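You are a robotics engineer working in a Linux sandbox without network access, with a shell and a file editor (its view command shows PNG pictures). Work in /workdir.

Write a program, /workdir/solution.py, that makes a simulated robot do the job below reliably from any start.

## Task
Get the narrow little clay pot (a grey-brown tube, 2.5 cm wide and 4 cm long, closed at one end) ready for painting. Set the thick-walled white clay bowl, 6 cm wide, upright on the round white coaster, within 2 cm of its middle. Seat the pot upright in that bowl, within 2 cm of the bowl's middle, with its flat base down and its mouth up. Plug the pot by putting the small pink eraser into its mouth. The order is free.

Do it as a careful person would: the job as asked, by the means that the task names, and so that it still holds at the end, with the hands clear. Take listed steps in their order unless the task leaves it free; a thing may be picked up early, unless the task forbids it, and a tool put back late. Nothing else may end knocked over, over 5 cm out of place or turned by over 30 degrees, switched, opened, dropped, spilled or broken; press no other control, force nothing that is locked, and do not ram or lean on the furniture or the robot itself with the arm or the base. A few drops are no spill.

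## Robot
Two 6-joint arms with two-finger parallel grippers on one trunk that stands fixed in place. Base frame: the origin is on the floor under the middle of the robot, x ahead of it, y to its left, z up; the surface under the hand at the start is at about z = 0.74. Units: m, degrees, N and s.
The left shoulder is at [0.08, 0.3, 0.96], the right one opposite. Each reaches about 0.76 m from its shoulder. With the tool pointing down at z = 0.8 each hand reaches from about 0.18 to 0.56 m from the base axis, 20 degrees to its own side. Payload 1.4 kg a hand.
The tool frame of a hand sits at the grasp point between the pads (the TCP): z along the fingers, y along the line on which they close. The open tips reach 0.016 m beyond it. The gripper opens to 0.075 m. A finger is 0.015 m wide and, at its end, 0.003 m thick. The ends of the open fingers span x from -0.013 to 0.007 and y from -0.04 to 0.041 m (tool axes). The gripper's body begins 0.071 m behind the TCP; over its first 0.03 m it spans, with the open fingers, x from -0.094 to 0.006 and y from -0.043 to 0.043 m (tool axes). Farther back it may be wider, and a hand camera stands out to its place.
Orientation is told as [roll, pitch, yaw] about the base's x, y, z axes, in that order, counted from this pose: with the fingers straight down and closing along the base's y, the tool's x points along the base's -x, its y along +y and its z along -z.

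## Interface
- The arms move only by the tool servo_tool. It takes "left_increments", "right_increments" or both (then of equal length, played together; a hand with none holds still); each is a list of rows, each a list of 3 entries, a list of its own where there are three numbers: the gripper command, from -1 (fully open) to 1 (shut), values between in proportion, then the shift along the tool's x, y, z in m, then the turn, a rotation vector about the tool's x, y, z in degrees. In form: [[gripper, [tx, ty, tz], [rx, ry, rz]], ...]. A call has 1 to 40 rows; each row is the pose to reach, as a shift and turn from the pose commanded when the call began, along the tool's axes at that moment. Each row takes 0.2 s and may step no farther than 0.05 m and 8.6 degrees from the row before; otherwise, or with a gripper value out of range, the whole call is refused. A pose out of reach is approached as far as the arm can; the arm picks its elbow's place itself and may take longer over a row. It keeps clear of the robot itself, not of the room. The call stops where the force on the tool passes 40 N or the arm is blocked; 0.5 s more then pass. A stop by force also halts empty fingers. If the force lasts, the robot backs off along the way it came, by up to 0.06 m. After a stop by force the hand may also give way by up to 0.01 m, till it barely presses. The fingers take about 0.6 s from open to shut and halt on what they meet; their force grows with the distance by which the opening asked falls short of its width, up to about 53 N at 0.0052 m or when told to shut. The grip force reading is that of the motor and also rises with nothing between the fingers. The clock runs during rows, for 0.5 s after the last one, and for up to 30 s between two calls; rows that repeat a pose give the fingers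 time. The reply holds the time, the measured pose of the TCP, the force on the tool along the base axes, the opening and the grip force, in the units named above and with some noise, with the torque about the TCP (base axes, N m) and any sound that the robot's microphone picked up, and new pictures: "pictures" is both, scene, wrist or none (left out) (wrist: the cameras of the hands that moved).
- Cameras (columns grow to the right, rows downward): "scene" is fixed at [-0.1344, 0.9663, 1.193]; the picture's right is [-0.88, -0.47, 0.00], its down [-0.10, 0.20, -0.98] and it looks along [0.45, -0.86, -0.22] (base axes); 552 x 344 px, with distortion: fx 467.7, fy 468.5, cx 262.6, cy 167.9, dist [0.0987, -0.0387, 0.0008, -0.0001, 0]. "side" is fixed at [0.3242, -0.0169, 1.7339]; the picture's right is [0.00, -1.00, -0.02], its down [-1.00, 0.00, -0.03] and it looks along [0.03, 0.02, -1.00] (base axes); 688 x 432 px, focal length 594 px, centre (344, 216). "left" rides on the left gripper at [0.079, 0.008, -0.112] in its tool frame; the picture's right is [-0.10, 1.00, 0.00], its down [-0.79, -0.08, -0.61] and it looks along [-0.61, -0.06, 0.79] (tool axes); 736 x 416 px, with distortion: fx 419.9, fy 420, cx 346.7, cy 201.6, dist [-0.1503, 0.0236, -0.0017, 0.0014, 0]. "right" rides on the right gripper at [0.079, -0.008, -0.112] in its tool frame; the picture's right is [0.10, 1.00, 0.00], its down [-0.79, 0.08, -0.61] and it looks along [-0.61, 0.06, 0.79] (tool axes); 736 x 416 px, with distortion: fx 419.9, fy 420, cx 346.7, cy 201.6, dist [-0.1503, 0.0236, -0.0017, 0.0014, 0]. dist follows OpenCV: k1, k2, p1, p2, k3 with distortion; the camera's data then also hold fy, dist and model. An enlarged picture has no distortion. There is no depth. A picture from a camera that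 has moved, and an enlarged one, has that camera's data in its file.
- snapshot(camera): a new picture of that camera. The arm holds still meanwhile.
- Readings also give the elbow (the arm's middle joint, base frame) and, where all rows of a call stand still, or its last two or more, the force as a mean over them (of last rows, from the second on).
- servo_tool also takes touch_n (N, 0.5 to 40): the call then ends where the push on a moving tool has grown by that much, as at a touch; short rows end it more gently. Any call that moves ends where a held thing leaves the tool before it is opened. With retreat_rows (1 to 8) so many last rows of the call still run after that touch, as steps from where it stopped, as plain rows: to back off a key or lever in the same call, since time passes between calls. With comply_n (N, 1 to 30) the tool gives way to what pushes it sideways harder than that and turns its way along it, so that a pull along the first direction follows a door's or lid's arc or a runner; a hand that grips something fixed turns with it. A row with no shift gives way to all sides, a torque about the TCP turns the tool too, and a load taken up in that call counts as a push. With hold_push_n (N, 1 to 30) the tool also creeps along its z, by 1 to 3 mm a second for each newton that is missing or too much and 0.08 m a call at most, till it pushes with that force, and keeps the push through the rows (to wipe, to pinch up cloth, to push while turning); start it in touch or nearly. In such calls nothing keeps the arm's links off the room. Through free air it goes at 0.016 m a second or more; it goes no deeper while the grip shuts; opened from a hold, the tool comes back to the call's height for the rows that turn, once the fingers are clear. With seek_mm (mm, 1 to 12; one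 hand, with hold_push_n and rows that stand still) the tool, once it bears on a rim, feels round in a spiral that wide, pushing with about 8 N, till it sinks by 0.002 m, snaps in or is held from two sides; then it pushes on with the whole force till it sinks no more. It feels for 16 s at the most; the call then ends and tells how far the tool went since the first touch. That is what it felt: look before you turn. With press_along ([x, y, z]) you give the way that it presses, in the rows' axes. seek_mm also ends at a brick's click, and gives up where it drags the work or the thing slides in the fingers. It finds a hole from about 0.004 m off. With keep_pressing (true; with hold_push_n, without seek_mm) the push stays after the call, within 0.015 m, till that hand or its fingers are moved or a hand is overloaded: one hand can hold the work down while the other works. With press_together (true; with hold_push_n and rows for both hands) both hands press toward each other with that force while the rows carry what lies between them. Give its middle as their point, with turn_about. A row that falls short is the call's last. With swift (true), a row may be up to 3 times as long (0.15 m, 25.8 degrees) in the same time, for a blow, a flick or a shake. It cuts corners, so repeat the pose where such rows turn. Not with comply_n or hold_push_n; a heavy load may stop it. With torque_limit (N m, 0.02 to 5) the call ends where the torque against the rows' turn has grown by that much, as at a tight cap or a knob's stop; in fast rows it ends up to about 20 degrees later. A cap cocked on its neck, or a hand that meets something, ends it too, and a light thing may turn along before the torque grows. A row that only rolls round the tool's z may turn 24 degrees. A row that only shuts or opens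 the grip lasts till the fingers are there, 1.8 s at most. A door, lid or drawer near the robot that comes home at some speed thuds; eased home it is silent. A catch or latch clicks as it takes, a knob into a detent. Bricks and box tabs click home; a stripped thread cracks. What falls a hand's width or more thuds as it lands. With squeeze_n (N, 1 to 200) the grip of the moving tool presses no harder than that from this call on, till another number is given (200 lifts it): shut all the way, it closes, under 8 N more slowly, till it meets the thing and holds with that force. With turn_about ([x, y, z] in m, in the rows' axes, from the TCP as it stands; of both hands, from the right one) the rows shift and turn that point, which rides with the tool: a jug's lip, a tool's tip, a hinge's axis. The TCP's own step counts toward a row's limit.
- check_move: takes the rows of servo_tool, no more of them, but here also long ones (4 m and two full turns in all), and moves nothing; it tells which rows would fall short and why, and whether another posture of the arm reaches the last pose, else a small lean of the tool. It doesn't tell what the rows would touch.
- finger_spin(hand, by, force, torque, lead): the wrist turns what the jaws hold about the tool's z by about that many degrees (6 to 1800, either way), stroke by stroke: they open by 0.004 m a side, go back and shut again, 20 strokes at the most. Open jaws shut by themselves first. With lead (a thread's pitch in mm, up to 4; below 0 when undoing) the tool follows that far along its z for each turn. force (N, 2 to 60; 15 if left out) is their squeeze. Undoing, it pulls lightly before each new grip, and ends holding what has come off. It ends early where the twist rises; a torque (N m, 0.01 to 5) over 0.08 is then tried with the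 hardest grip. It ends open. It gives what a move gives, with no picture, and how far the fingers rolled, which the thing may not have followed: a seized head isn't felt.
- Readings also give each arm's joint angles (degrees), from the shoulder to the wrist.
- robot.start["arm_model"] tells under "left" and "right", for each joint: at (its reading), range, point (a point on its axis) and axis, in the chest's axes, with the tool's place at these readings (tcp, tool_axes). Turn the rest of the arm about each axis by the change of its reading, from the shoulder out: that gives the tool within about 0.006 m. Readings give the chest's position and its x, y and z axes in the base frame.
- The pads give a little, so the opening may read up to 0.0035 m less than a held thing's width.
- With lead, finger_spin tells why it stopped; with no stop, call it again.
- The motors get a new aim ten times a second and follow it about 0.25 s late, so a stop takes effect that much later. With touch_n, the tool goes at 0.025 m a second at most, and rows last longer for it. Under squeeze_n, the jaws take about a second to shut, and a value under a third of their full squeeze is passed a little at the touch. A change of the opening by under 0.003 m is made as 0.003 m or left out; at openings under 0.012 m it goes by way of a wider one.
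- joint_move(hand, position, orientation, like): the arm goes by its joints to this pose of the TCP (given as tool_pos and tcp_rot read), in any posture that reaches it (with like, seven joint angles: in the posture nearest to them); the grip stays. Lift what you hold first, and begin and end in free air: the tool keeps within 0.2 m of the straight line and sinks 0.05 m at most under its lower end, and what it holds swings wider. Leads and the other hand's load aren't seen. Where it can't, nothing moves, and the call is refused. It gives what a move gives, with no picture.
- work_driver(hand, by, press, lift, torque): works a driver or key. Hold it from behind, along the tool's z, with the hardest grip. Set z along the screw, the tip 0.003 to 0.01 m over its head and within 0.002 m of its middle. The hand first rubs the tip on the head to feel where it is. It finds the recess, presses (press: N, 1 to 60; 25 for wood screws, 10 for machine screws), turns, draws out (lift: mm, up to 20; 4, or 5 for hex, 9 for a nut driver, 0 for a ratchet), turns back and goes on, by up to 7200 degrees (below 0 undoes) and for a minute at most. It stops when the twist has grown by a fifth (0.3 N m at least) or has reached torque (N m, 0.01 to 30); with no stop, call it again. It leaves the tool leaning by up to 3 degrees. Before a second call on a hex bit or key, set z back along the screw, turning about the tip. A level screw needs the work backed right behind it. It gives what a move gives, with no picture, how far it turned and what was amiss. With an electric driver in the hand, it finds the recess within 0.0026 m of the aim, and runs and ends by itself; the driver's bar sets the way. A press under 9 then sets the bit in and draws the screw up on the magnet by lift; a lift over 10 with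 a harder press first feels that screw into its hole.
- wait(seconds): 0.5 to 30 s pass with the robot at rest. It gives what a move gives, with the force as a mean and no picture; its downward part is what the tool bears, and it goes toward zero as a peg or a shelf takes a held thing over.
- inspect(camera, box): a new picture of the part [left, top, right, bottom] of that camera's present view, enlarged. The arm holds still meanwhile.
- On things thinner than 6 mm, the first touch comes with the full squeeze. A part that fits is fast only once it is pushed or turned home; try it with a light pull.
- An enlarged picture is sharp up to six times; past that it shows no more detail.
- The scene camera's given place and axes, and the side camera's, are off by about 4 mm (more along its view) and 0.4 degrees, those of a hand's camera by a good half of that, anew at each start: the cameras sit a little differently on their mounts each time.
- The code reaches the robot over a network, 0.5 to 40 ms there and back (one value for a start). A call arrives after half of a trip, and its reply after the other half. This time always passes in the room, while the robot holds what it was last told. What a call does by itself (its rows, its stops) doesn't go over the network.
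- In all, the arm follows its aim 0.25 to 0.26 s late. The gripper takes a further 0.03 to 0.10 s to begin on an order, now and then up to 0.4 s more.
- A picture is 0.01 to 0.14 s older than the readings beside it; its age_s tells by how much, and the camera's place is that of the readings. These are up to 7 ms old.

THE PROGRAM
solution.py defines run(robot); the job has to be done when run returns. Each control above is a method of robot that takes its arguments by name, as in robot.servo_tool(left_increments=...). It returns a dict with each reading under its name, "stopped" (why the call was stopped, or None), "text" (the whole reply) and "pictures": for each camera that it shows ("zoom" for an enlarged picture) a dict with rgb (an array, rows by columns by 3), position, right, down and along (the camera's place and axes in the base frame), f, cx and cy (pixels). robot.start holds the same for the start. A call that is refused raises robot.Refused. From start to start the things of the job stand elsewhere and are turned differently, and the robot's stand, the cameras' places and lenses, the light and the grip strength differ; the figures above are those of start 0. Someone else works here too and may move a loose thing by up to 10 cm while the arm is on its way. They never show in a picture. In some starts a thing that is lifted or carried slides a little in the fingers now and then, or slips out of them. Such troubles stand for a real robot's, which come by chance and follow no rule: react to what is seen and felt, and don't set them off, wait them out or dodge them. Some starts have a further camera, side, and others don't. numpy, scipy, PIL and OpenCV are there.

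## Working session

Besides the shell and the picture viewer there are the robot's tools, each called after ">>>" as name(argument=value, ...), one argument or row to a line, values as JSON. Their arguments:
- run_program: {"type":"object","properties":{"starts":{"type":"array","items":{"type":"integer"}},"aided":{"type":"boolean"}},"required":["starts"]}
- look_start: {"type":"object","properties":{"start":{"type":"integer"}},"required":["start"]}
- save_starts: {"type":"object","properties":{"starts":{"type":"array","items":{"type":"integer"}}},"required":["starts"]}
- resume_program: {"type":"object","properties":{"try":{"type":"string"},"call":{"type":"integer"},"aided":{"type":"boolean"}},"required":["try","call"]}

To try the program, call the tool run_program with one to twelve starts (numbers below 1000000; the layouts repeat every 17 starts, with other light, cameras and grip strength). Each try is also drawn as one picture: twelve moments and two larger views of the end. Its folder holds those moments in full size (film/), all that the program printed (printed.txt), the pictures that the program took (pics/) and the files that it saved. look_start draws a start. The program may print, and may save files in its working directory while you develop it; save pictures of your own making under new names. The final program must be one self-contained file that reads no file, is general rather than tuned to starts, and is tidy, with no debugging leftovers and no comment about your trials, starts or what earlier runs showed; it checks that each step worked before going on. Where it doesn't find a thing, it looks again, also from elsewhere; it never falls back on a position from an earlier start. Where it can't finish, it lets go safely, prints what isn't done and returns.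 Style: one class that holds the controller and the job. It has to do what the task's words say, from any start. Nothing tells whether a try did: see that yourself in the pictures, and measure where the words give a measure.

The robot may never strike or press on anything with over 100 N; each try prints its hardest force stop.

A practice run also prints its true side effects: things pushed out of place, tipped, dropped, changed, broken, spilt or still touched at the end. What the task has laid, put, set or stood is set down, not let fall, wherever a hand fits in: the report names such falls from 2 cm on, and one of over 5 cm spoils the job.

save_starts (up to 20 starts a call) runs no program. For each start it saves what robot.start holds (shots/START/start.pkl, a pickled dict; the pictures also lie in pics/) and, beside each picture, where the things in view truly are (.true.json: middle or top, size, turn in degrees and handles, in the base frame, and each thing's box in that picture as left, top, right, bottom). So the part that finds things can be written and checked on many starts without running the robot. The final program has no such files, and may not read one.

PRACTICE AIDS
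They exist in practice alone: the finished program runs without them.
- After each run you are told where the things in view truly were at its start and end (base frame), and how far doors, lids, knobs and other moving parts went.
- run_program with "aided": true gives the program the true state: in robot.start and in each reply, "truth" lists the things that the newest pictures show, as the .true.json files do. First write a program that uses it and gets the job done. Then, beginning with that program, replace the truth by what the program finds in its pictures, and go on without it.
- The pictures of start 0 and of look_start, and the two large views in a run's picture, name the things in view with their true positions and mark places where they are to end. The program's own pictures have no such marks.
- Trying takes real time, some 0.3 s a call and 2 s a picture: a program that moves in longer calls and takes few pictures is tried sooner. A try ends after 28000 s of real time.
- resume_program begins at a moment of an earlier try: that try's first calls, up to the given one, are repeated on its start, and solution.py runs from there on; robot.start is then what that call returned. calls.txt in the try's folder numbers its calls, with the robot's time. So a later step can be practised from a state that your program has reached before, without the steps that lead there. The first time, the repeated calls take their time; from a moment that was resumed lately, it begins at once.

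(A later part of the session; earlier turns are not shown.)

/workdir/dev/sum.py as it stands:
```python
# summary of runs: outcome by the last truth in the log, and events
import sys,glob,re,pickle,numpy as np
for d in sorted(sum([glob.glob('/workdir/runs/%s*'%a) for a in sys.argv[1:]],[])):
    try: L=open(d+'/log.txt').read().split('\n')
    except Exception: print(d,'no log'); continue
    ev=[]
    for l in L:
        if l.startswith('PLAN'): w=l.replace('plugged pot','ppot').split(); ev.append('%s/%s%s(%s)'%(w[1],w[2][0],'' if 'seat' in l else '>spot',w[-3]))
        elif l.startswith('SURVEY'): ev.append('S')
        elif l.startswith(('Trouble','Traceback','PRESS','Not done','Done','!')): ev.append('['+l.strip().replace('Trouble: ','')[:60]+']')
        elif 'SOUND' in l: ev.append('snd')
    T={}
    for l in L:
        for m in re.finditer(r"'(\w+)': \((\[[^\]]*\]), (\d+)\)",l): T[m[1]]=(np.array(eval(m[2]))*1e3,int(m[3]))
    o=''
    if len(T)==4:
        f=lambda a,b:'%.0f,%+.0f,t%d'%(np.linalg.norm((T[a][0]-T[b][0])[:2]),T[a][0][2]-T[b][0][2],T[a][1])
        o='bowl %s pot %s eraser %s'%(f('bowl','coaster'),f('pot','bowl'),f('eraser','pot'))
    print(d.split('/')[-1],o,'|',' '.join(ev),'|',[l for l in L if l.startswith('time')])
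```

```bash
cd /workdir; python dev/sum.py 029; for s in 46 47; do echo == $s; grep -E "^PLAN|sink|Trouble|dest|fingers . 0.0" runs/029_start$s/log.txt | sed 's/  */ /g; s/\[ /[/g' | cut -c1-200; done; grep -B8 -A8 Trouble runs/029_start47/log.txt | sed 's/  */ /g; s/\[ /[/g' | cut -c1-220; grep -h "plug top" runs/029_start51/log.txt
```

```text
029_start43 bowl 2,+13,t0 pot 1,+21,t2 eraser 0,+11,t2 | S pot/r>spot(0.07) eraser/l(0.94) bowl/l(0.30) ppot/r(1.22) ppot/r(1.21) ppot/r(1.19) [Done.] | ['time 791 cpu 126 mem 315']
029_start44 bowl 1,+13,t0 pot 1,+21,t2 eraser 0,+11,t1 | S pot/l>spot(0.41) eraser/l(1.24) bowl/l(1.20) ppot/l(1.26) [Done.] | ['time 622 cpu 95 mem 322']
029_start45 bowl 1,+13,t0 pot 1,+21,t1 eraser 1,+11,t1 | S pot/l>spot(0.31) eraser/l(0.33) bowl/l(0.92) ppot/l(1.17) [Done.] | ['time 578 cpu 85 mem 314']
029_start46 bowl 1,+13,t0 pot 1,+21,t3 eraser 1,+15,t4 | S pot/l>spot(0.34) eraser/l>spot(0.77) eraser/l(1.23) bowl/l(1.20) ppot/l(1.25) ppot/l(1.25) [Done.] | ['time 875 cpu 149 mem 319']
029_start47 bowl 0,+13,t0 pot 1,+21,t1 eraser 1,+12,t2 | S pot/l>spot(0.49) eraser/l(0.95) eraser/l(1.23) [the pot was not where it had been] S eraser/r>spot(0.47) eraser/l(1.20) bowl/l(0.27) ppot/l(1.22) [Done.] | ['time 1039 cpu 204 mem 373']
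029_start48 bowl 1,+13,t0 pot 2,+21,t1 eraser 0,+11,t1 | S pot/l>spot(0.83) eraser/l(0.83) bowl/l(0.78) ppot/l(1.11) [Done.] | ['time 579 cpu 86 mem 316']
029_start49 bowl 1,+13,t0 pot 1,+21,t2 eraser 1,+14,t2 | S pot/r>spot(0.16) pot/l>spot(0.58) pot/l>spot(0.73) eraser/r>spot(0.79) eraser/r(1.00) bowl/l(0.95) [the bowl slipped from the fingers] S bowl/l(0.47) ppot/r(1.20) ppot/r(1.22) [Done.] | ['time 1197 cpu 238 mem 398']
029_start50 bowl 4,+13,t0 pot 1,+21,t1 eraser 1,+11,t2 | S pot/l>spot(0.25) eraser/l(0.56) bowl/l(0.56) ppot/l(1.19) ppot/r(1.17) [Done.] | ['time 776 cpu 123 mem 314']
029_start51 bowl 4,+13,t0 pot 1,+21,t2 eraser 1,+18,t2 | S pot/r>spot(0.44) eraser/l(1.02) bowl/l(1.18) ppot/l(1.21) ppot/r(1.20) [Done.] | ['time 791 cpu 119 mem 321']
029_start52 bowl 2,+13,t0 pot 1,+21,t3 eraser 1,+12,t2 | S pot/l>spot(0.46) eraser/l(1.09) bowl/l(1.21) [the bowl slipped from the fingers] S bowl/l(0.20) ppot/l(1.23) ppot/l(1.17) [Done.] | ['time 865 cpu 162 mem 362']
029_start53 bowl 3,+13,t0 pot 1,+21,t3 eraser 1,+15,t3 | S pot/l>spot(0.34) eraser/l(0.38) bowl/l(0.03) ppot/l(1.20) [Done.] | ['time 671 cpu 107 mem 325']
029_start55 bowl 3,+13,t0 pot 1,+21,t3 eraser 1,+11,t2 | S pot/r>spot(0.37) eraser/r(0.92) bowl/r(1.22) ppot/r(1.24) ppot/r(1.19) [Done.] | ['time 774 cpu 128 mem 347']
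== 46
PLAN pot left lean -50 z [-0.02, -0.63, -0.77] -> (array([537., 223., 760.]), array([0., 0., 1.])) v 0.34 t 24
 fingers l 0.0 -> 23.8 force 17.3 
 dest None [537. 223. 740.] score 0.60 z [0.22, 0.59, -0.78] free 19.4
 sink 1.2 [0.2 -0. 2.3] [-0. -0.6 1.3] [0.7 -0.4 1.6] [0.1 0.3 1.2]
PLAN eraser left lean 25 z [0.28, 0.33, -0.9] -> (array([513. , 89. , 752.1]), array([0., 0., 1.])) v 0.77 t 107
 fingers l 0.0 -> 14.8 force 16.4 
 dest None [513. 89. 740.] score 1.16 z [0.36, -0.14, -0.92] free 15.3
 sink 0.1 [0.5 -0.4 5.1] [-0.3 0.3 3.1] [-0.7 0.4 0.1]
PLAN eraser left lean 15 z [0.24, -0.09, -0.97] -> seat v 1.23 t 163
 fingers l 0.0 -> 15.1 force 16.4 
 dest pot [535.4 220.9 771.1] score 1.18 z [0.24, -0.04, -0.97] free 12.8
 sink -3.1 [0.1 0.6 10. ] [1.1 -0. 7.6] [-1.2 0.8 2.5] [1.5 1.5 1.5] [-0. 0.7 -1. ] [0.6 1.4 -3.2] [0.6 0.9 -3.1]
PLAN bowl left lean -0 z [0.01, -0.0, -1.0] -> seat v 1.20 t 227
 fingers l 0.0 -> 57.7 force 17.1 
 dest coaster [441.4 62.6 746.4] score 1.16 z [-0.01, 0.0, -1.0] free 6.5
 sink -0.3 [1. -0.1 1.7] [0.8 -0.2 -0.3]
PLAN plugged pot left lean 10 z [0.18, -0.03, -0.98] -> seat v 1.25 t 283
 fingers l 0.0 -> 24.4 force 16.9 
 dest bowl [442.9 62.1 757.2] score 1.20 z [0.14, -0.08, -0.99] free 23.7
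 sink 0.1 [-0.4 0.8 9.6] [-1.6 1.4 5.9] [0.4 -0.3 2.6] [-0.8 -0.1 0.1]
PLAN plugged pot left lean 15 z [0.09, -0.04, -1.0] -> seat v 1.25 t 347
 fingers l 0.0 -> 24.4 force 17.0 
 dest bowl [445.2 59.6 756.9] score 1.19 z [0.22, -0.12, -0.97] free 22.4
 sink 0.3 [1.6 0.1 12.6] [-0.2 -0.6 9.7] [-0. 1.2 6.9] [-0.6 1.2 3. ] [-0.5 0.4 0.3]
== 47
PLAN pot left lean -45 z [0.11, -0.7, -0.7] -> (array([539., 215., 760.]), array([0., 0., 1.])) v 0.49 t 23
 fingers l 0.0 -> 23.8 force 17.9 
 dest None [539. 215. 740.] score 0.67 z [-0.0, -0.63, -0.78] free 14.5
 sink 1.4 [0.3 -0.7 1.4] [0.7 -0.3 1.4]
PLAN eraser left lean 15 z [0.23, 0.13, -0.96] -> seat v 0.95 t 110
 fingers l 0.0 -> 15.1 force 15.6 
 dest None [491. 185. 740.] score 1.18 z [0.18, -0.08, -0.98] free 16.9
 sink 0.3 [1.5 -0.4 2.7] [0. -0.1 0.3]
PLAN eraser left lean 15 z [0.24, -0.09, -0.97] -> seat v 1.23 t 165
 fingers l 0.0 -> 15.1 force 15.3 
 dest pot [539.5 215.8 771.3] score 1.18 z [0.24, -0.03, -0.97] free 13.7
Trouble: the pot was not where it had been
 dest None [573. 75. 740.] score 0.88 z [0.37, -0.14, -0.92] free 12.5
 sink 1.4 [0.9 -0.1 0.8] [1.1 0. 1.4]
PLAN eraser right lean 45 z [0.24, 0.7, -0.67] -> (array([463. , 183. , 752.1]), array([0., 0., 1.])) v 0.47 t 260
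 fingers r 0.0 -> 15.1 force 17.3 
 dest None [463. 183. 740.] score 1.10 z [0.44, 0.52, -0.73] free 9.9
 sink 2.5 [1.4 1.4 4.9] [-0.2 1.1 5.7] [-0.3 0.2 4. ] [0.7 1.2 3.2] [-0.2 1.1 2.5]
PLAN eraser left lean 15 z [0.24, 0.1, -0.97] -> seat v 1.20 t 342
 fingers l 0.0 -> 14.8 force 16.5 
 dest pot [547.2 210.1 771.6] score 1.12 z [0.18, -0.04, -0.98] free 12.5
 sink 0.2 [1.1 0.3 12.4] [0.1 0.5 9.2] [-0.9 0.6 5.8] [0.2 0.5 3.9] [1.2 0.5 2.4] [0.1 -0.5 0.2]
PLAN bowl left lean 20 z [0.21, -0.25, -0.94] -> seat v 0.27 t 410
 fingers l 0.0 -> 56.0 force 17.2 
 dest coaster [493.7 -18.5 746.2] score 1.09 z [0.13, -0.34, -0.93] free 5.8
 sink -0.3 [0.3 0.3 2.7] [0.6 0.7 -0.3]
PLAN plugged pot left lean 25 z [0.42, -0.08, -0.9] -> seat v 1.22 t 463
 fingers l 0.0 -> 24.6 force 16.9 
 dest bowl [495.6 -19.1 757.4] score 1.15 z [0.31, -0.27, -0.91] free 20.9
 sink 1.2 [0.6 0.6 11.1] [0.4 0.1 8.6] [-0.2 -1.2 6.2] [-0.4 0.5 2.3] [0.1 0.1 0.6] [-0.2 0.1 1.2]
 glide l to [489.5 186. 78.8] by [0. 0. 30.] miss [1.1 -0.5 0.7] 0.2 F [0. 0. -1.4] w 15.1 
 glide l to [534.7 215.4 92.2] by [44.1 29.9 12.6] miss [-0. -1. -0.] 0.2 F [-7.4 0.7 0.1] w 15.1 
 outlook (array([448.3, -0.1, 941.4]), array([0.2, 0.5, -0.8]))
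 glide r to [448.3 -0.1 201.4] by [117.6 339.1 -38.5] miss [0.2 -1.3 0.4] 0.4 F [-3.9 -2.7 -0.5] w 74.8 
 look l [0.1 -0.8 0.1] 0.1 r [0.2 0.5 0.7] 0.1 {'eraser': ([0.537, 0.217, 0.817], 1)}
 fit#24 eraser share 0.84 n 86 moved [-1.5 -0.8 1.8] turned 0.1 tilt 0.8 base [538.4 213.4 64.1]
 fit#26 pot share 0.24 n 295 moved [0.4 -4.8 0.2] turned 0.3 tilt 0.3 base [540. 211. 0.2]
 fit#28 pot share 0.28 n 289 moved [2.1 -5. -0.3] turned 2.8 tilt 3.0 base [542.5 210.1 0.1]
Trouble: the pot was not where it had been
 glide l to [535. 213.9 122.1] by [0. 0. 30.] miss [0.8 0. 0.9] 0.4 F [8.7 -1.6 -0.7] w 15.1 
 glide r to [330. -340. 240.] by [-118.9 -339.4 37.4] miss [0.1 0.8 -0.3] 0.3 F [-4.4 1.3 -1.8] w 74.8 
 look l [0. -0. -0.2] 0.0 {'eraser': ([0.538, 0.217, 0.847], 1)}
 fit#30 eraser share 0.92 n 43 moved [0.1 0.3 -0.6] turned 0.4 tilt 1.5 base [539.5 213.5 94.2]
 dest None [573. 75. 740.] score 0.88 z [0.37, -0.14, -0.92] free 12.5
 glide l to [565.5 77.5 79.8] by [29.8 -136.2 -43.1] miss [0.9 0.1 1. ] 0.2 F [-5. 3. 0.] w 15.1 
 glide l to [565.5 77.5 49.8] by [-0.9 -0.1 -31. ] miss [-0.9 1.2 0.3] 0.4 F [1.4 -1.4 0.4] w 15.1 
 outlook (array([442.6, -119.7, 901.1]), array([0.3, 0.5, -0.8]))
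   plug top 49.2
   plug top 49.0
   plug top 48.4
```

View /workdir/runs/029_start51/film.png

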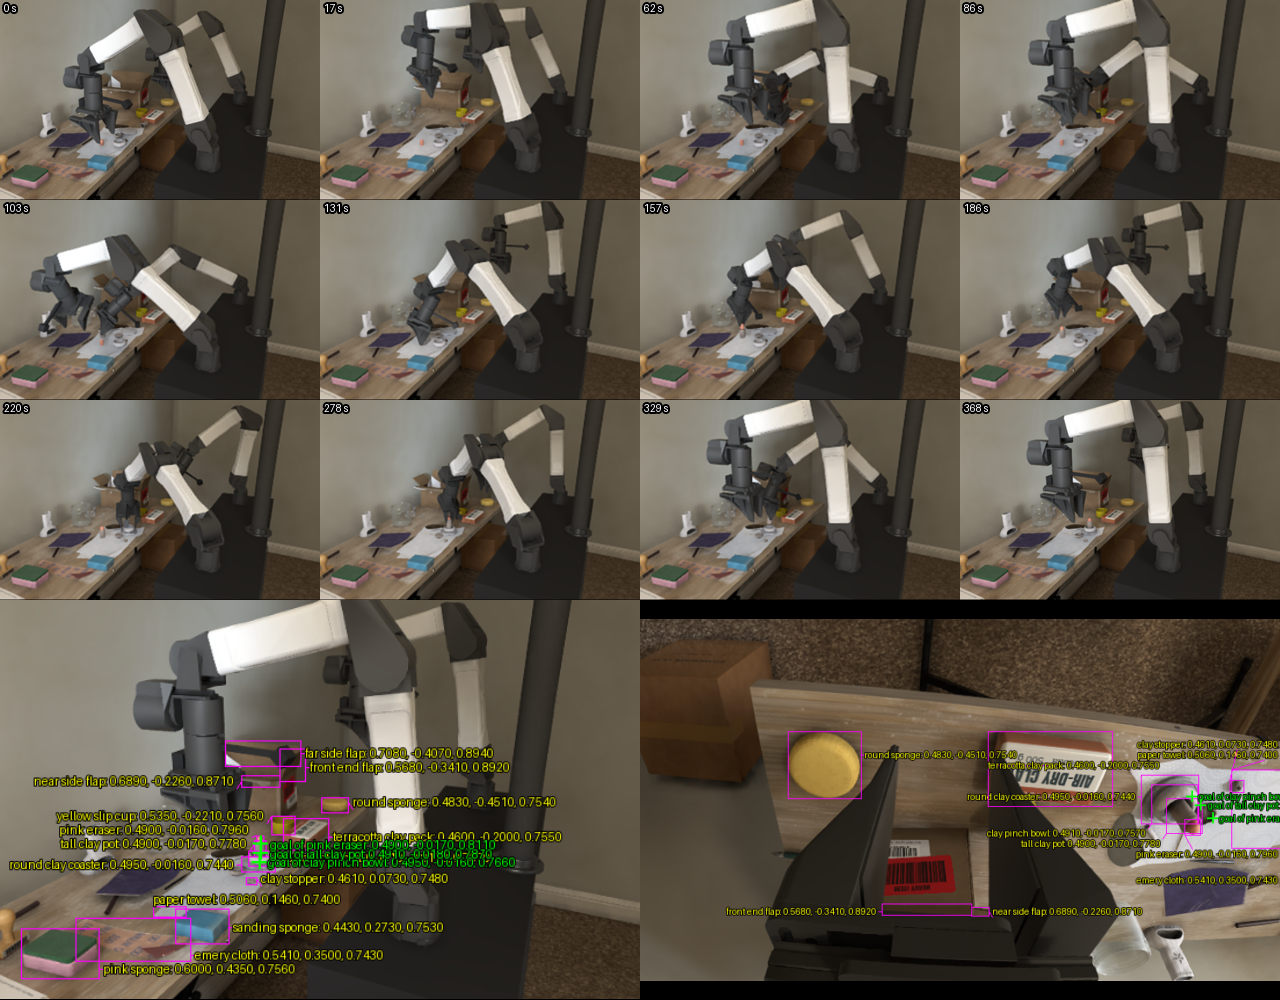

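```bash
cd /workdir && ls && wc -l src/*.py && cat dev/build.sh && cat src/a_base.py src/d_head.py
```

```text
__pycache__
dev
pics
runs
shots
solution.py
src
src_015
src_016
src_020
src_023
src_025
start0
view
  517 src/a_base.py
  157 src/b_relief.py
  290 src/c_things.py
   72 src/d_head.py
  293 src/e_see.py
  286 src/f_move.py
  315 src/g_job.py
 1930 total
cd /workdir; cat src/[a-z]_*.py > solution.py; [ "$1" = final ] || cat dev/footer.py >> solution.py; python -m py_compile solution.py && wc -l solution.py
"""Set the clay bowl on the coaster, seat the clay pot in it and plug the pot with the eraser.

The hand cameras are located against the texture of the table, which also tells how far the
arms' readings are off. Stereo gives a relief of the table, and the four things, all bodies of
revolution, are measured by fitting their outlines to the pictures. Each carry is planned for
reach and clearance, watched by both hands and checked before the next one.
"""
from types import SimpleNamespace as Record

import cv2
import numpy as np
from scipy import ndimage
from scipy.interpolate import interp1d
from scipy.linalg import block_diag
from scipy.spatial import ConvexHull, KDTree
from scipy.spatial.transform import Rotation

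HANDS = ("left", "right")
TABLE = 0.74
AREA = np.array([[0.28, -0.48], [0.84, 0.52]])  # corners of the mapped part of the table
CELL = 0.002
TALL = 0.19  # the height assumed for what cannot be seen
UP = np.array([0.0, 0.0, 1.0])
DOWN = np.diag([-1.0, 1.0, -1.0])  # tool axes with the fingers straight down
FULL_OPENING = 0.075
STEP, DARK_INSIDE, DARK_LINE = range(3)  # kinds of edge
POTS = ("pot", "plugged pot")
LONG = POTS + ("eraser",)  # the things that can lie on their side

# Bodies of revolution, in mm as (radius, height above the base).
#   parts: convex pieces of the outside. A third is the plug, whose height varies: it only hides.
#   rings: further edges as (radius, height, outward normal, kind).
#   hollow: the inside, from its floor up.
#   roughness: how far the real thing departs from this.
POT_PARTS = [[(11.2, 0.0), (11.8, 0.9), (12.1, 35.0)],
             [(12.7, 35.0), (12.8, 36.5), (12.6, 38.6), (10.5, 40.0)]]
POT_RINGS = [(11.6, 34.4, (1, 0), DARK_LINE), (11.3, 0.1, (0, -1), STEP)]
SHAPES = {
    "coaster": Record(
        parts=[[(37.4, 0.0), (37.8, 2.0), (38.3, 5.2), (37.4, 7.0)]],
        rings=[(34.1, 6.9, (0, 1), DARK_LINE)],
        hollow=[(33.5, 6.5)], roughness=0.4),
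    "bowl": Record(
        parts=[[(23.0, 0.0), (27.3, 3.7), (29.1, 9.2), (28.5, 14.0), (25.6, 17.7), (21.7, 19.8)]],
        rings=[(18.0, 17.6, (0, 1), DARK_INSIDE)],
        hollow=[(15.0, 10.7), (18.0, 17.6)], roughness=1.0),
    "pot": Record(
        parts=POT_PARTS, rings=POT_RINGS + [(9.0, 39.2, (0, 1), DARK_INSIDE)],
        hollow=[(8.8, 4.0), (9.0, 39.2)], roughness=0.3),
    "plugged pot": Record(
        parts=POT_PARTS + [[(8.5, 40.0), (8.0, 42.0), (6.4, 46.0), (3.5, 48.0)]],
        rings=POT_RINGS + [(8.6, 39.4, (1, 0.5), STEP)], hollow=[], roughness=0.3),
    "eraser": Record(
        parts=[[(7.2, 0.0), (8.3, 2.3), (8.5, 10.1), (8.0, 17.7), (6.4, 21.9), (3.5, 24.2)]],
        rings=[], hollow=[], roughness=0.3),
}

# One finger in the tool's axes, as (x, distance outward from its gripping face, z).
FINGER_PARTS = [
    [(0.007, 0, 0.015), (0.007, 0.002, 0.014), (-0.004, 0, 0.0165), (-0.004, 0.002, 0.016),
     (-0.022, 0, -0.004), (-0.020, 0.005, -0.005), (0.007, 0, -0.018), (0.007, 0.008, -0.018)],
    [(-0.022, 0, -0.004), (-0.020, 0.005, -0.005), (0.007, 0, -0.018), (0.007, 0.008, -0.018),
     (0.008, 0.024, -0.052), (0.008, 0.024, -0.070), (0.008, 0, -0.070), (-0.050, 0, -0.044),
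     (-0.050, 0.012, -0.050)],
    [(-0.050, 0, -0.044), (-0.050, 0.012, -0.050), (-0.094, 0, -0.062), (-0.094, 0.024, -0.064),
     (-0.094, 0.024, -0.072), (0.008, 0.024, -0.070), (0.008, 0, -0.070)]]
# Edges of a finger that its own camera sees against the table, in the same terms.
FINGER_EDGES = [[(0.0070, 0.0087, -0.0180), (0.0070, 0.0030, 0.0090)],
                [(0.0050, 0.0, 0.0155), (-0.0033, 0.0, 0.0159)],
                [(-0.0076, 0.0, 0.0131), (-0.0216, 0.0, -0.0038)]]
# The rest of the hand as boxes (low corner, high corner): rail, motor, wrist, camera.
HAND_BOXES = [((-0.094, -0.045, -0.100), (0.008, 0.045, -0.064)),
              ((-0.080, -0.035, -0.135), (-0.010, 0.035, -0.100)),
              ((-0.092, -0.052, -0.240), (0.012, 0.052, -0.135)),
              ((0.069, -0.024, -0.140), (0.103, 0.024, -0.104))]
CAMERA = np.array([0.079, 0.0, -0.112])
SIGHT = np.array([-0.44, 0.0, 0.898])  # the line of sight that passes clear of the finger tips
PAD_MIDDLE = -0.001

SUPPORTS = {"eraser": "pot", "bowl": "coaster", "plugged pot": "bowl"}
ENTRY = {None: 0.0, "coaster": 0.001, "bowl": 0.009, "pot": 0.009}  # how far a thing sinks into its support
AIM = {None: 0.01, "coaster": 0.003, "bowl": 0.0015, "pot": 0.0008}  # how well it is centred over it
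LEAST_ENTRY = 0.0055  # of the eraser into the pot, before it is let go
LEVEL_OFFSET = 0.0032  # from where the pot leans into the dip of the bowl's floor to where it bridges it
FLUSH = 0.051  # the top of the eraser over the pot's base, once it is well in
PINK = 0.15
# The share of a thing's edges that a fit has to find: from afar or in the fingers, and from close by.
FOUND = {"coaster": 0.35, "bowl": 0.35, "pot": 0.4, "plugged pot": 0.4, "eraser": 0.5}
CONFIRMED = {"coaster": 0.35, "bowl": 0.45, "pot": 0.49, "plugged pot": 0.49, "eraser": 0.58}
# Where the pads take a thing: (height on its axis, depth along the fingers). The first is for seating it.
POT_GRASPS = [(0.029, 0.009), (0.029, 0.013), (0.020, 0.009), (0.020, 0.013), (0.011, 0.009)]
GRASPS = {"bowl": [(0.013, 0.009)], "pot": POT_GRASPS, "plugged pot": POT_GRASPS,
          "eraser": [(0.019, 0.009), (0.017, 0.012), (0.011, 0.012)]}
LEANS = np.radians(np.arange(-135, 136, 5))
SPINS = np.radians(np.arange(0, 360, 10))
HOVER = 0.045
SQUEEZE = 20
WIDE_BERTH = 0.0145  # a clearance of the hand that leaves nothing to wish for
ARMS_APART = 0.12
LEAST_BEND = np.radians(24)  # of the elbow; a straighter arm reads its friction as a large force
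PLAY = np.radians([0.08, 0.76, 0.38, 0.2, 0.15, 0.2])  # how far friction lets each joint trail its aim
SAG = np.radians([0.0, -0.14, -0.12, 0.0, 0.0, 0.0])  # from each joint to the middle of that play
JITTER = np.radians([0.06, 0.15, 0.2, 0.15, 0.3, 0.15])  # scatter of a joint that is moved
STILL = np.radians(0.05)  # a joint's move that is too small to try
CARE = np.array([1, 1, 0.5, 0.035, 0.035, 0.02])  # weights of the tool's shift and turn in fine moves
JOINT_CHOICES = np.array(list(np.ndindex(*[2] * 6)))

# Poses of the left hand, and mirrored of the right one, for a survey: x, y, z, yaw, pitch.
TOUR = [(0.43, 0.29, 0.99, 0, 7), (0.34, 0.30, 0.98, 0, 0), (0.34, 0.225, 0.98, -8, 0),
        (0.35, 0.15, 0.98, -20, 0), (0.43, 0.14, 0.99, -20, 7), (0.43, 0.215, 0.99, -10, 7),
        (0.515, 0.135, 1.0, -15, 24), (0.52, 0.205, 1.0, -8, 21), (0.52, 0.275, 1.0, 0, 20)]
TOUR_SHIFTS = [(0.0, 0.0, 0.0), (0.01, 0.07, 0.0), (-0.04, -0.015, 0.02)]  # for looking from elsewhere
SURVEY_PASSES = [(0.002, 0.06), (0.002, 0.016), (0.001, 0.004)]
CLOSE_PASSES = [(0.002, 0.024), (0.0012, 0.008), (0.0007, 0.003)]
MOST_STEPS = 26
MOST_TROUBLES = 10


def require(condition, trouble):
    if not condition:
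        raise RuntimeError(trouble)


def changed(record, **fields):
    return Record(**{**vars(record), **fields})


# ---------------------------------------------------------------- geometry

def unit(v):
    return v / np.maximum(np.linalg.norm(v, axis=-1, keepdims=True), 1e-12)


def skew(v):
    """Matrices of the cross product with v."""
    upper = np.zeros(np.shape(v) + (3,))
    upper[..., 0, 1], upper[..., 0, 2], upper[..., 1, 2] = -v[..., 2], v[..., 1], -v[..., 0]
    return upper - np.swapaxes(upper, -1, -2)


def turn(axis, angle):
    """Rotation matrices about unit axes, in radians."""
    cross = skew(np.asarray(axis, float))
    angle = np.asarray(angle, float)[..., None, None]
    return np.eye(3) + np.sin(angle) * cross + (1 - np.cos(angle)) * (cross @ cross)


def turn_by(vector):
    return turn(unit(vector), np.linalg.norm(vector, axis=-1))


def rotation_vector(matrix):
    return Rotation.from_matrix(matrix).as_rotvec()


def apply(matrices, vectors):
    return np.einsum("...ij,...j->...i", matrices, vectors)


def angle_about(axis, start, end):
    return np.arctan2(np.cross(start, end) @ axis,
                      (start * end).sum(-1) - (start @ axis) * (end @ axis))


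def frame(axis):
    """Axes whose z is the given one; for a level axis their x points up."""
    first = UP if abs(axis[2]) < 0.7 else np.array([1.0, 0.0, 0.0])
    x = unit(first - axis * (first @ axis))
    return np.array([x, np.cross(axis, x), axis]).T


def turn_onto(start, end):
    """The least rotation that takes one direction to another."""
    return turn(unit(np.cross(start, end)), np.arccos(np.clip(start @ end, -1, 1)))


def degrees_between(a, b):
    return np.degrees(np.arccos(np.clip((a * b).sum(-1), -1, 1)))


def tool_axes(yaw, pitch):
    """Tool axes for fingers that lean forward by pitch toward the bearing yaw, in degrees."""
    return turn(UP, np.radians(yaw)) @ turn([0, 1, 0], -np.radians(pitch)) @ DOWN


def read_tool(reading, hand):
    angles = Rotation.from_euler("xyz", reading[hand + "_tcp_rot"], degrees=True)
    return np.array(reading[hand + "_tool_pos"]), angles.as_matrix() @ DOWN


def finger_points(points, side, opening):
    return (np.asarray(points) + [0, opening / 2, 0]) * [1, side, 1]


def box_corners(low, high):
    return np.array(np.meshgrid(*zip(low, high))).reshape(3, -1).T


def hand_parts(opening):
    """Convex pieces of the hand, each as its corners in the tool's axes."""
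    fingers = [finger_points(part, side, opening) for side in (-1, 1) for part in FINGER_PARTS]
    return fingers + [box_corners(*box) for box in HAND_BOXES]


def hand_points(opening):
    """Points all over the hand, and how much farther than the finger tips each is to keep off."""
    points = []
    for corners in hand_parts(opening):
        share = np.linspace(0, 1, 21)[:, None, None, None]
        lines = (share * corners[:, None] + (1 - share) * corners).reshape(-1, 3)
        spacing = 0.005 if corners[:, 2].max() > 0 else 0.018
        points += [corners, lines[np.unique(np.round(lines / spacing), axis=0, return_index=True)[1]]]
    points = np.vstack(points)
    return points, np.clip(0.08 * (np.linalg.norm(points * [1, 0, 1], axis=1) - 0.025), 0, 0.009)


def blocked(parts, eyes, points, margin):
    """Which lines from eyes to points pass within a margin of one of the convex parts."""
    hit = False
    for planes in parts:
        start = points @ planes[:, :3].T + planes[:, 3] - margin
        rate = (eyes - points) @ planes[:, :3].T
        crossing = -start / np.where(rate == 0, 1e-12, rate)
        hit = hit | (np.where(rate < 0, crossing, 0).max(-1) < np.where(rate < 0, 1, crossing).min(-1))
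    return hit


def faces(corners):
    return ConvexHull(corners).equations


# ---------------------------------------------------------------- arms

def make_arm(start, hand):
    """The six real joints of an arm, as they stand at the start."""
    model = start["arm_model"][hand]
    chest, chest_axes = np.array(start["chest position"]), np.array(start["chest axes"])
    real = np.ptp(model["range"], axis=1) > 0
    arm = Record(real=real, at=np.radians(model["at"])[real], limits=np.radians(model["range"])[real],
                 points=np.array(model["point"])[real] @ chest_axes + chest,
                 axes=unit(np.array(model["axis"])[real] @ chest_axes),
                 p=np.array(model["tcp"]) @ chest_axes + chest,
                 R=Rotation.from_matrix((model["tool_axes"] @ chest_axes).T).as_matrix())
    arm.aim, arm.doubt, arm.bias = inverse(arm, *read_tool(start, hand))[0], np.full(6, 0.2), SAG
    return arm


def forward(arm, q):
    """Tool place, tool axes, joint points and joint axes for joint angles q."""
    R, shift = np.broadcast_to(np.eye(3), q.shape[:-1] + (3, 3)), np.zeros(3)
    points, axes = [], []
    for i in range(6):
        points.append(R @ arm.points[i] + shift)
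        axes.append(R @ arm.axes[i])
        R = R @ turn(arm.axes[i], q[..., i] - arm.at[i])
        shift = points[-1] - R @ arm.points[i]
    return R @ arm.p + shift, R @ arm.R, np.stack(points, -2), np.stack(axes, -2)


def inverse(arm, p, R, least_bend=0.0):
    """Joint angles (elbow up) for tool poses, and the degrees left to the nearest limit."""
    base, shoulder, elbow, pitch_joint, swing_joint, roll_joint = arm.points
    yaw_axis, pitch_axis, _, _, swing_axis, roll_axis = arm.axes
    wrist = roll_joint + roll_axis * ((swing_joint - roll_joint) @ roll_axis)
    R = R @ arm.R.T
    aim = p + R @ (wrist - arm.p) - base
    yaw = angle_about(yaw_axis, wrist - base, aim)
    R, aim = turn(yaw_axis, -yaw) @ R, apply(turn(yaw_axis, -yaw), aim) + base
    pitch = angle_about(pitch_axis, np.cross(pitch_axis, roll_axis),
                        np.cross(pitch_axis, R @ roll_axis))
    R = turn(pitch_axis, -pitch) @ R
    swing = angle_about(swing_axis, roll_axis, R @ roll_axis)
    roll = angle_about(roll_axis, swing_axis, turn(swing_axis, -swing) @ R @ swing_axis)
    span = aim + turn(pitch_axis, pitch) @ (pitch_joint - wrist) - shoulder
    upper, lower = elbow - shoulder, pitch_joint - elbow
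    a, b = np.linalg.norm(upper), np.linalg.norm(lower)
    cosine = ((span * span).sum(-1) - a * a - b * b) / (2 * a * b)
    bend = np.arccos(np.clip(cosine, -1, 1))
    fold = np.maximum(bend, least_bend) - angle_about(pitch_axis, upper, lower)
    lift = angle_about(pitch_axis, upper + turn(pitch_axis, fold) @ lower, span)
    q = arm.at + np.stack([yaw, lift, fold, pitch - lift - fold, swing, roll], -1)
    q = (q + np.pi) % (2 * np.pi) - np.pi
    room = np.minimum(q - arm.limits[:, 0], arm.limits[:, 1] - q).min(-1)
    return q, np.degrees(np.minimum(room, 0.7 * (bend - LEAST_BEND)))


def jacobian(arm, q):
    """The tool's shift and turn (rows) for a turn of each joint (columns)."""
    p, _, points, axes = forward(arm, q)
    return np.swapaxes(np.concatenate([np.cross(axes, p[..., None, :] - points), axes], -1), -1, -2)


def error_modes(arm, q):
    """Likely ways in which the true tool pose (shift, turn) departs from its reading at q.

    Each column is one standard deviation of a joint's offset, its sag or play under the
    hand's weight, or the seat of the tool or of the arm's base."""
    p, R, points, axes = forward(arm, q)
    joints = jacobian(arm, q)
    weight = p + R @ [-0.04, 0.0, -0.11]
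    lever = np.cross(axes, weight[..., None, :] - points)[..., None, :, 2]
    tool, base = np.zeros(joints.shape), np.zeros(joints.shape) + np.eye(6)
    tool[..., :3, :3] = tool[..., 3:, 3:] = R
    base[..., :3, 3:] = -skew(p - arm.points[0])
    return np.concatenate([
        joints * np.radians([0.3, 0.4, 0.5, 2.5, 2.5, 2.5]),
        joints * lever * np.radians([0.0, 1.5, 2.0, 7.0, 7.0, 0.0]),
        joints * np.tanh(lever / 0.01) * np.radians([0.0, 0.0, 0.0, 0.3, 0.3, 0.0]),
        tool * [0.002, 0.002, 0.002, 0.006, 0.006, 0.006],
        base * [0.002, 0.002, 0.003, 0.002, 0.002, 0.002]], -1)


def local_error(q, others):
    """Covariance of the part of the error that is shared by similar postures only."""
    near = np.exp(-((q[..., None, :] - others) ** 2).sum(-1) / (2 * 0.5 ** 2))
    return near[..., None] * np.repeat([0.0007, 0.004], 3) ** 2


# ---------------------------------------------------------------- pictures

def make_view(picture, opening=None):
    """A picture without distortion, with its camera."""
    rgb, f = picture["rgb"], picture["f"]
    centre = np.array([picture["cx"], picture["cy"]]) - 0.5
    valid = np.ones(rgb.shape[:2], np.uint8)
    if np.any(picture.get("dist", 0)):
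        rim = np.array(rgb.shape[1::-1]) // 14
        old = np.array([[f, 0, centre[0]], [0, picture.get("fy", f), centre[1]], [0, 0, 1]])
        centre = centre + rim
        new = np.array([[f, 0, centre[0]], [0, f, centre[1]], [0, 0, 1]])
        maps = cv2.initUndistortRectifyMap(old, np.array(picture["dist"], float), None, new,
                                           tuple(rgb.shape[1::-1] + 2 * rim), cv2.CV_32FC1)
        rgb = cv2.remap(rgb, *maps, cv2.INTER_CUBIC, borderMode=cv2.BORDER_REPLICATE)
        valid = cv2.remap(valid, *maps, cv2.INTER_NEAREST)
    axes = np.array([picture["right"], picture["down"], picture["along"]]).T
    return Record(rgb=rgb, grey=cv2.cvtColor(rgb, cv2.COLOR_RGB2GRAY), valid=valid, free=valid,
                  f=f, centre=centre, opening=opening,
                  p=np.array(picture["position"], float), R=Rotation.from_matrix(axes).as_matrix())


def log_colours(rgb):
    return cv2.LUT(rgb, np.log(np.arange(256, dtype=np.float32) + 12))


def project(view, points):
    """Pixels and depths of points."""
    local = (points - view.p) @ view.R
    depth = np.maximum(local[..., 2], 1e-3)
    return view.f * local[..., :2] / depth[..., None] + view.centre, depth


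def plane_to_picture(view, origin, first, second):
    """Homography from the grid origin + column * first + row * second to the picture."""
    lens = np.array([[view.f, 0, view.centre[0]], [0, view.f, view.centre[1]], [0, 0, 1]])
    return lens @ view.R.T @ np.array([first, second, origin - view.p]).T


def warp(image, homography, size, smooth=True):
    kind = cv2.INTER_LINEAR if smooth else cv2.INTER_NEAREST
    return cv2.warpPerspective(image, homography, tuple(size), flags=kind | cv2.WARP_INVERSE_MAP)


def sample(image, pixels, smooth=True):
    flat = pixels.reshape(len(pixels), -1, 2).astype(np.float32)
    values = cv2.remap(image, flat, None, cv2.INTER_LINEAR if smooth else cv2.INTER_NEAREST)
    return values.reshape(pixels.shape[:-1] + image.shape[2:])


def mask_parts(view, parts, margin):
    """The picture's valid pixels, less those within a margin (m) of the given convex parts."""
    free = view.valid.copy()
    for corners in parts:
        pixels, depth = project(view, corners)
        if depth.min() > 0.004:
            hull = cv2.convexHull(np.int32(np.round(np.clip(pixels, -2e4, 2e4))))
            cv2.fillConvexPoly(free, hull, 0)
            cv2.polylines(free, [hull], True, 0, int(2 * margin * view.f / depth.max()) + 1)
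    return free


# ---------------------------------------------------------------- locating the cameras

def table_footprint(view, x, y):
    """The length of table that one pixel covers at the places (x, y)."""
    dx, dy, dz = x - view.p[0], y - view.p[1], TABLE - view.p[2]
    depth = dx * view.R[0, 2] + dy * view.R[1, 2] + dz * view.R[2, 2]
    return np.where(depth > 0, depth * np.sqrt(dx * dx + dy * dy + dz * dz) / (-dz * view.f), 1.0)


def table_cover(view, spacing, pitch, low=AREA[0], high=AREA[1]):
    """On a grid of this spacing, where the view shows the table sharply enough for that pitch."""
    x, y = (np.arange(a, b, spacing) for a, b in zip(low, high))
    grid = plane_to_picture(view, np.r_[low, TABLE], [0, spacing, 0], [spacing, 0, 0])
    seen = warp(view.free, grid, (len(y), len(x)), smooth=False) > 0
    return seen & (table_footprint(view, x[:, None], y) < 2.5 * pitch)


def flatten(view, pitch, low, high):
    """The fine texture of the table, as this view shows it, seen from straight above."""
    seen = table_cover(view, pitch, pitch, low, high).astype(np.float32)
    fine = plane_to_picture(view, np.r_[low - pitch / 4, TABLE], [0, pitch / 2, 0], [pitch / 2, 0, 0])
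    grey = warp(log_colours(view.grey), fine, 2 * np.array(seen.shape[::-1]))
    grey = cv2.resize(grey, seen.shape[::-1], interpolation=cv2.INTER_AREA)
    seen = cv2.erode(seen, np.ones((3, 3)))

    def blur(image, sigma):
        total = cv2.GaussianBlur(seen, (0, 0), sigma)
        return cv2.GaussianBlur(image * seen, (0, 0), sigma) / (total + 1e-6)

    texture = blur(grey, 0.8) - blur(grey, 3.5)
    texture *= seen / np.sqrt(blur(texture * texture, 5) + 0.008 ** 2)
    return Record(texture=texture, seen=seen, pitch=pitch, low=low, view=view)


def peak_offset(w):
    """Where the top of a 3 x 3 window lies, between its pixels; None on a mere ridge."""
    mixed = (w[0, 0] + w[2, 2] - w[0, 2] - w[2, 0]) / 4
    down, across = w[0, 1] + w[2, 1] - 2 * w[1, 1], w[1, 0] + w[1, 2] - 2 * w[1, 1]
    if (down + across) / 2 + np.hypot((down - across) / 2, mixed) > -0.02:
        return None
    slope_down, slope_across = (w[2, 1] - w[0, 1]) / 2, (w[1, 2] - w[1, 0]) / 2
    step = [mixed * slope_across - across * slope_down, mixed * slope_down - down * slope_across]
    return np.clip(np.array(step) / (down * across - mixed * mixed), -1, 1)


def match_table(a, b, reach):
    """Rays of two flattened views that meet on the table, or None if too few do."""
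    half = 12
    both = cv2.erode(a.seen * b.seen, np.ones((2 * half + 1,) * 2), borderValue=0)
    if both.sum() < 600:
        return None
    corners = cv2.cornerMinEigenVal(a.texture, 2 * half - 3) * both
    tile = max(8, int(np.sqrt(both.sum() / 200)))
    padded, pairs = np.pad(b.texture, reach), []
    for top, left in np.unique(np.argwhere(corners[::2, ::2] > 1e-3) * 2 // tile, axis=0) * tile:
        window = corners[top:top + tile, left:left + tile]
        row, col = np.add(np.unravel_index(window.argmax(), window.shape), (top, left))
        patch = a.texture[row - half:row + half + 1, col - half:col + half + 1]
        around = padded[row - half:row + half + 1 + 2 * reach, col - half:col + half + 1 + 2 * reach]
        score = cv2.matchTemplate(around, patch, cv2.TM_CCOEFF_NORMED)
        i, j = np.unravel_index(score.argmax(), score.shape)
        if score[i, j] > 0.5 and 0 < min(i, j) and max(i, j) < 2 * reach:
            offset = peak_offset(score[i - 1:i + 2, j - 1:j + 2])
            if offset is not None:
                pairs.append([(row, col), offset + (row + i - reach, col + j - reach)])
    if len(pairs) < 12:
        return None
    pairs = np.array(pairs)
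    _, agree = cv2.findHomography(pairs[:, 0], pairs[:, 1], cv2.RANSAC, 1.2)
    if agree is None or agree.sum() < 12:
        return None
    places = np.insert(a.low + a.pitch * pairs[agree[:, 0] > 0], 2, TABLE, axis=2)
    return Record(rays=[(places[:, k] - flat.view.p) @ flat.view.R for k, flat in enumerate((a, b))],
                  pitch=a.pitch)


def table_hits(view, rays):
    """Where rays meet the table, and how that changes with the camera's shift and turn."""
    rays = rays @ view.R.T
    rays = rays * (TABLE - view.p[2]) / rays[:, 2:]
    along = np.tile(np.eye(3)[:2], (len(rays), 1, 1))
    along[:, :, 2] = -rays[:, :2] / rays[:, 2:]
    return view.p[:2] + rays[:, :2], np.concatenate([along, -along @ skew(rays)], 2)


def match_equations(a, b, match, slack):
    """Weighted linear equations in the twelve pose changes of two matched views."""
    (hits_a, change_a), (hits_b, change_b) = table_hits(a, match.rays[0]), table_hits(b, match.rays[1])
    gap, change = hits_a - hits_b, np.concatenate([change_a, -change_b], 2)
    change[:, :, [2, 8]] -= gap[:, :, None] / (a.p[2] + b.p[2] - 2 * TABLE)  # no gain by shrinking
    misfit = np.linalg.norm(gap, axis=1) / (0.5 * match.pitch * slack)
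    weight = 1 / (1.5 * match.pitch * np.sqrt(1 + misfit ** 2))
    return (change * weight[:, None, None]).reshape(-1, 12), (gap * weight[:, None]).ravel()


def match_misfit(a, b, match):
    gap = table_hits(a, match.rays[0])[0] - table_hits(b, match.rays[1])[0]
    return np.median(np.linalg.norm(gap, axis=1))


def reading_error(view):
    """Shift and turn of the tool from its reading, and how the camera's pose changes them."""
    rotation = view.R @ view.read_R.T
    lever = rotation @ (view.tool[0] - view.read_p)
    change = np.eye(6)
    change[:3, 3:] = -skew(lever)
    return np.r_[view.p + lever - view.tool[0], rotation_vector(rotation)], change


def error_covariance(views):
    """Joint covariance of the reading errors at the views of one arm."""
    modes, q = np.concatenate([v.modes for v in views]), np.array([v.q for v in views])
    local = np.einsum("ijk,kl->ikjl", local_error(q, q), np.eye(6)).reshape(len(modes), -1)
    noise = np.tile(np.repeat([0.0003, 0.0015], 3), len(views))
    return modes @ modes.T + local + np.diag(noise ** 2)


def adjust_views(views, first, matches, slacks):
    """Move the cameras from the first on, so that rays meet and the arms' errors stay plausible."""
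    slots = np.arange(6 * len(views)).reshape(-1, 6)
    groups = [[i for i, v in enumerate(views) if v.hand == hand] for hand in HANDS]
    priors = [np.linalg.inv(error_covariance([views[i] for i in group])) for group in groups]
    for slack in slacks:
        normal, slope = np.zeros((slots.size, slots.size)), np.zeros(slots.size)
        for pair, match in matches.items():
            change, gap = match_equations(views[pair[0]], views[pair[1]], match, slack)
            k = slots[list(pair)].ravel()
            normal[np.ix_(k, k)] += change.T @ change
            slope[k] += change.T @ gap
        for group, prior in zip(groups, priors):
            errors, changes = zip(*(reading_error(views[i]) for i in group))
            change, k = block_diag(*changes), slots[group].ravel()
            normal[np.ix_(k, k)] += change.T @ prior @ change
            slope[k] += change.T @ prior @ np.concatenate(errors)
        steps = -np.linalg.solve(normal[6 * first:, 6 * first:], slope[6 * first:])
        for view, step in zip(views[first:], steps.reshape(-1, 6)):
            view.p, view.R = view.p + step[:3], turn_by(step[3:]) @ view.R


# ---------------------------------------------------------------- grips

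def gaping(name):
    """The opening with which the fingers go round a thing."""
    return min(2 * radius_of(name) + 0.015, FULL_OPENING)


def nominal_grips(name):
    """Poses of a thing in the tool's axes, in arrays by grasp and by lean of the fingers."""
    heights, depths = np.array(GRASPS[name]).T[:, :, None, None]
    axis = np.stack([-np.sin(LEANS), 0 * LEANS, -np.cos(LEANS)], -1) + 0 * heights
    return Record(p=[PAD_MIDDLE, 0, 0] + depths * UP - heights * axis, axis=axis)


def tool_poses(grip, pose):
    """For each spin about the thing's axis, the tool's pose that has the thing at a pose."""
    across = unit([0, 1, 0] - grip.axis * grip.axis[..., 1:2])
    back = np.stack([np.cross(across, grip.axis), across, grip.axis], -2)
    R = frame(pose.axis) @ turn(UP, SPINS) @ back[..., None, :, :]
    return pose.p - apply(R, grip.p[..., None, :]), R


def in_tool(pose, p, R):
    return make_pose((pose.p - p) @ R, pose.axis @ R)


def in_base(grip, p, R):
    return make_pose(p + R @ grip.p, R @ grip.axis)


def is_upright(pose, degrees=25):
    return degrees_between(pose.axis, UP) < degrees


def is_standing(pose):
    return abs(pose.p[2] - TABLE) < 0.004 and is_upright(pose, 8)


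def apart(a, b):
    return np.linalg.norm((a - b)[:2])


class PotJob:
    """The controller of both arms, and the job. A step that goes wrong raises RuntimeError."""

    def __init__(self, robot):
        self.robot = robot
        self.reading = robot.start
        self.arms = {hand: make_arm(robot.start, hand) for hand in HANDS}
        self.views, self.errors = [], {}
        self.seat_fits = {hand: [] for hand in HANDS}
        self.seats = {hand: np.zeros(3) for hand in HANDS}  # fingers, from where the camera expects them
        self.grips = {hand: -1.0 for hand in HANDS}
        self.clutter = np.full(cell_centres().shape[:2], TALL)  # relief without the job's things
        self.spots, self.shunned = [], []  # places on the table for setting things down, and failed ones
        self.things = {}  # name: pose, for the things that stand or lie somewhere
        self.last_seen = {}
        self.lost = set()  # things that were not where they had been
        self.needed = dict(CONFIRMED)  # eased for a thing that keeps getting lost
        self.failed_grasps = []  # poses of the tool, since a thing was last taken
        self.surveyed = False  # whether all has gone as expected since the last survey
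        self.held = None
        self.pot = "pot"  # or "plugged pot"
        self.pressed = False  # whether the eraser was pushed into the pot
        self.level_offset = np.zeros(3)  # from the bowl's middle to where its floor is level
        self.seatings = 0  # of the pot in the bowl; each allows it a little more tilt

    @staticmethod
    def other(hand):
        return HANDS[hand == "left"]
```

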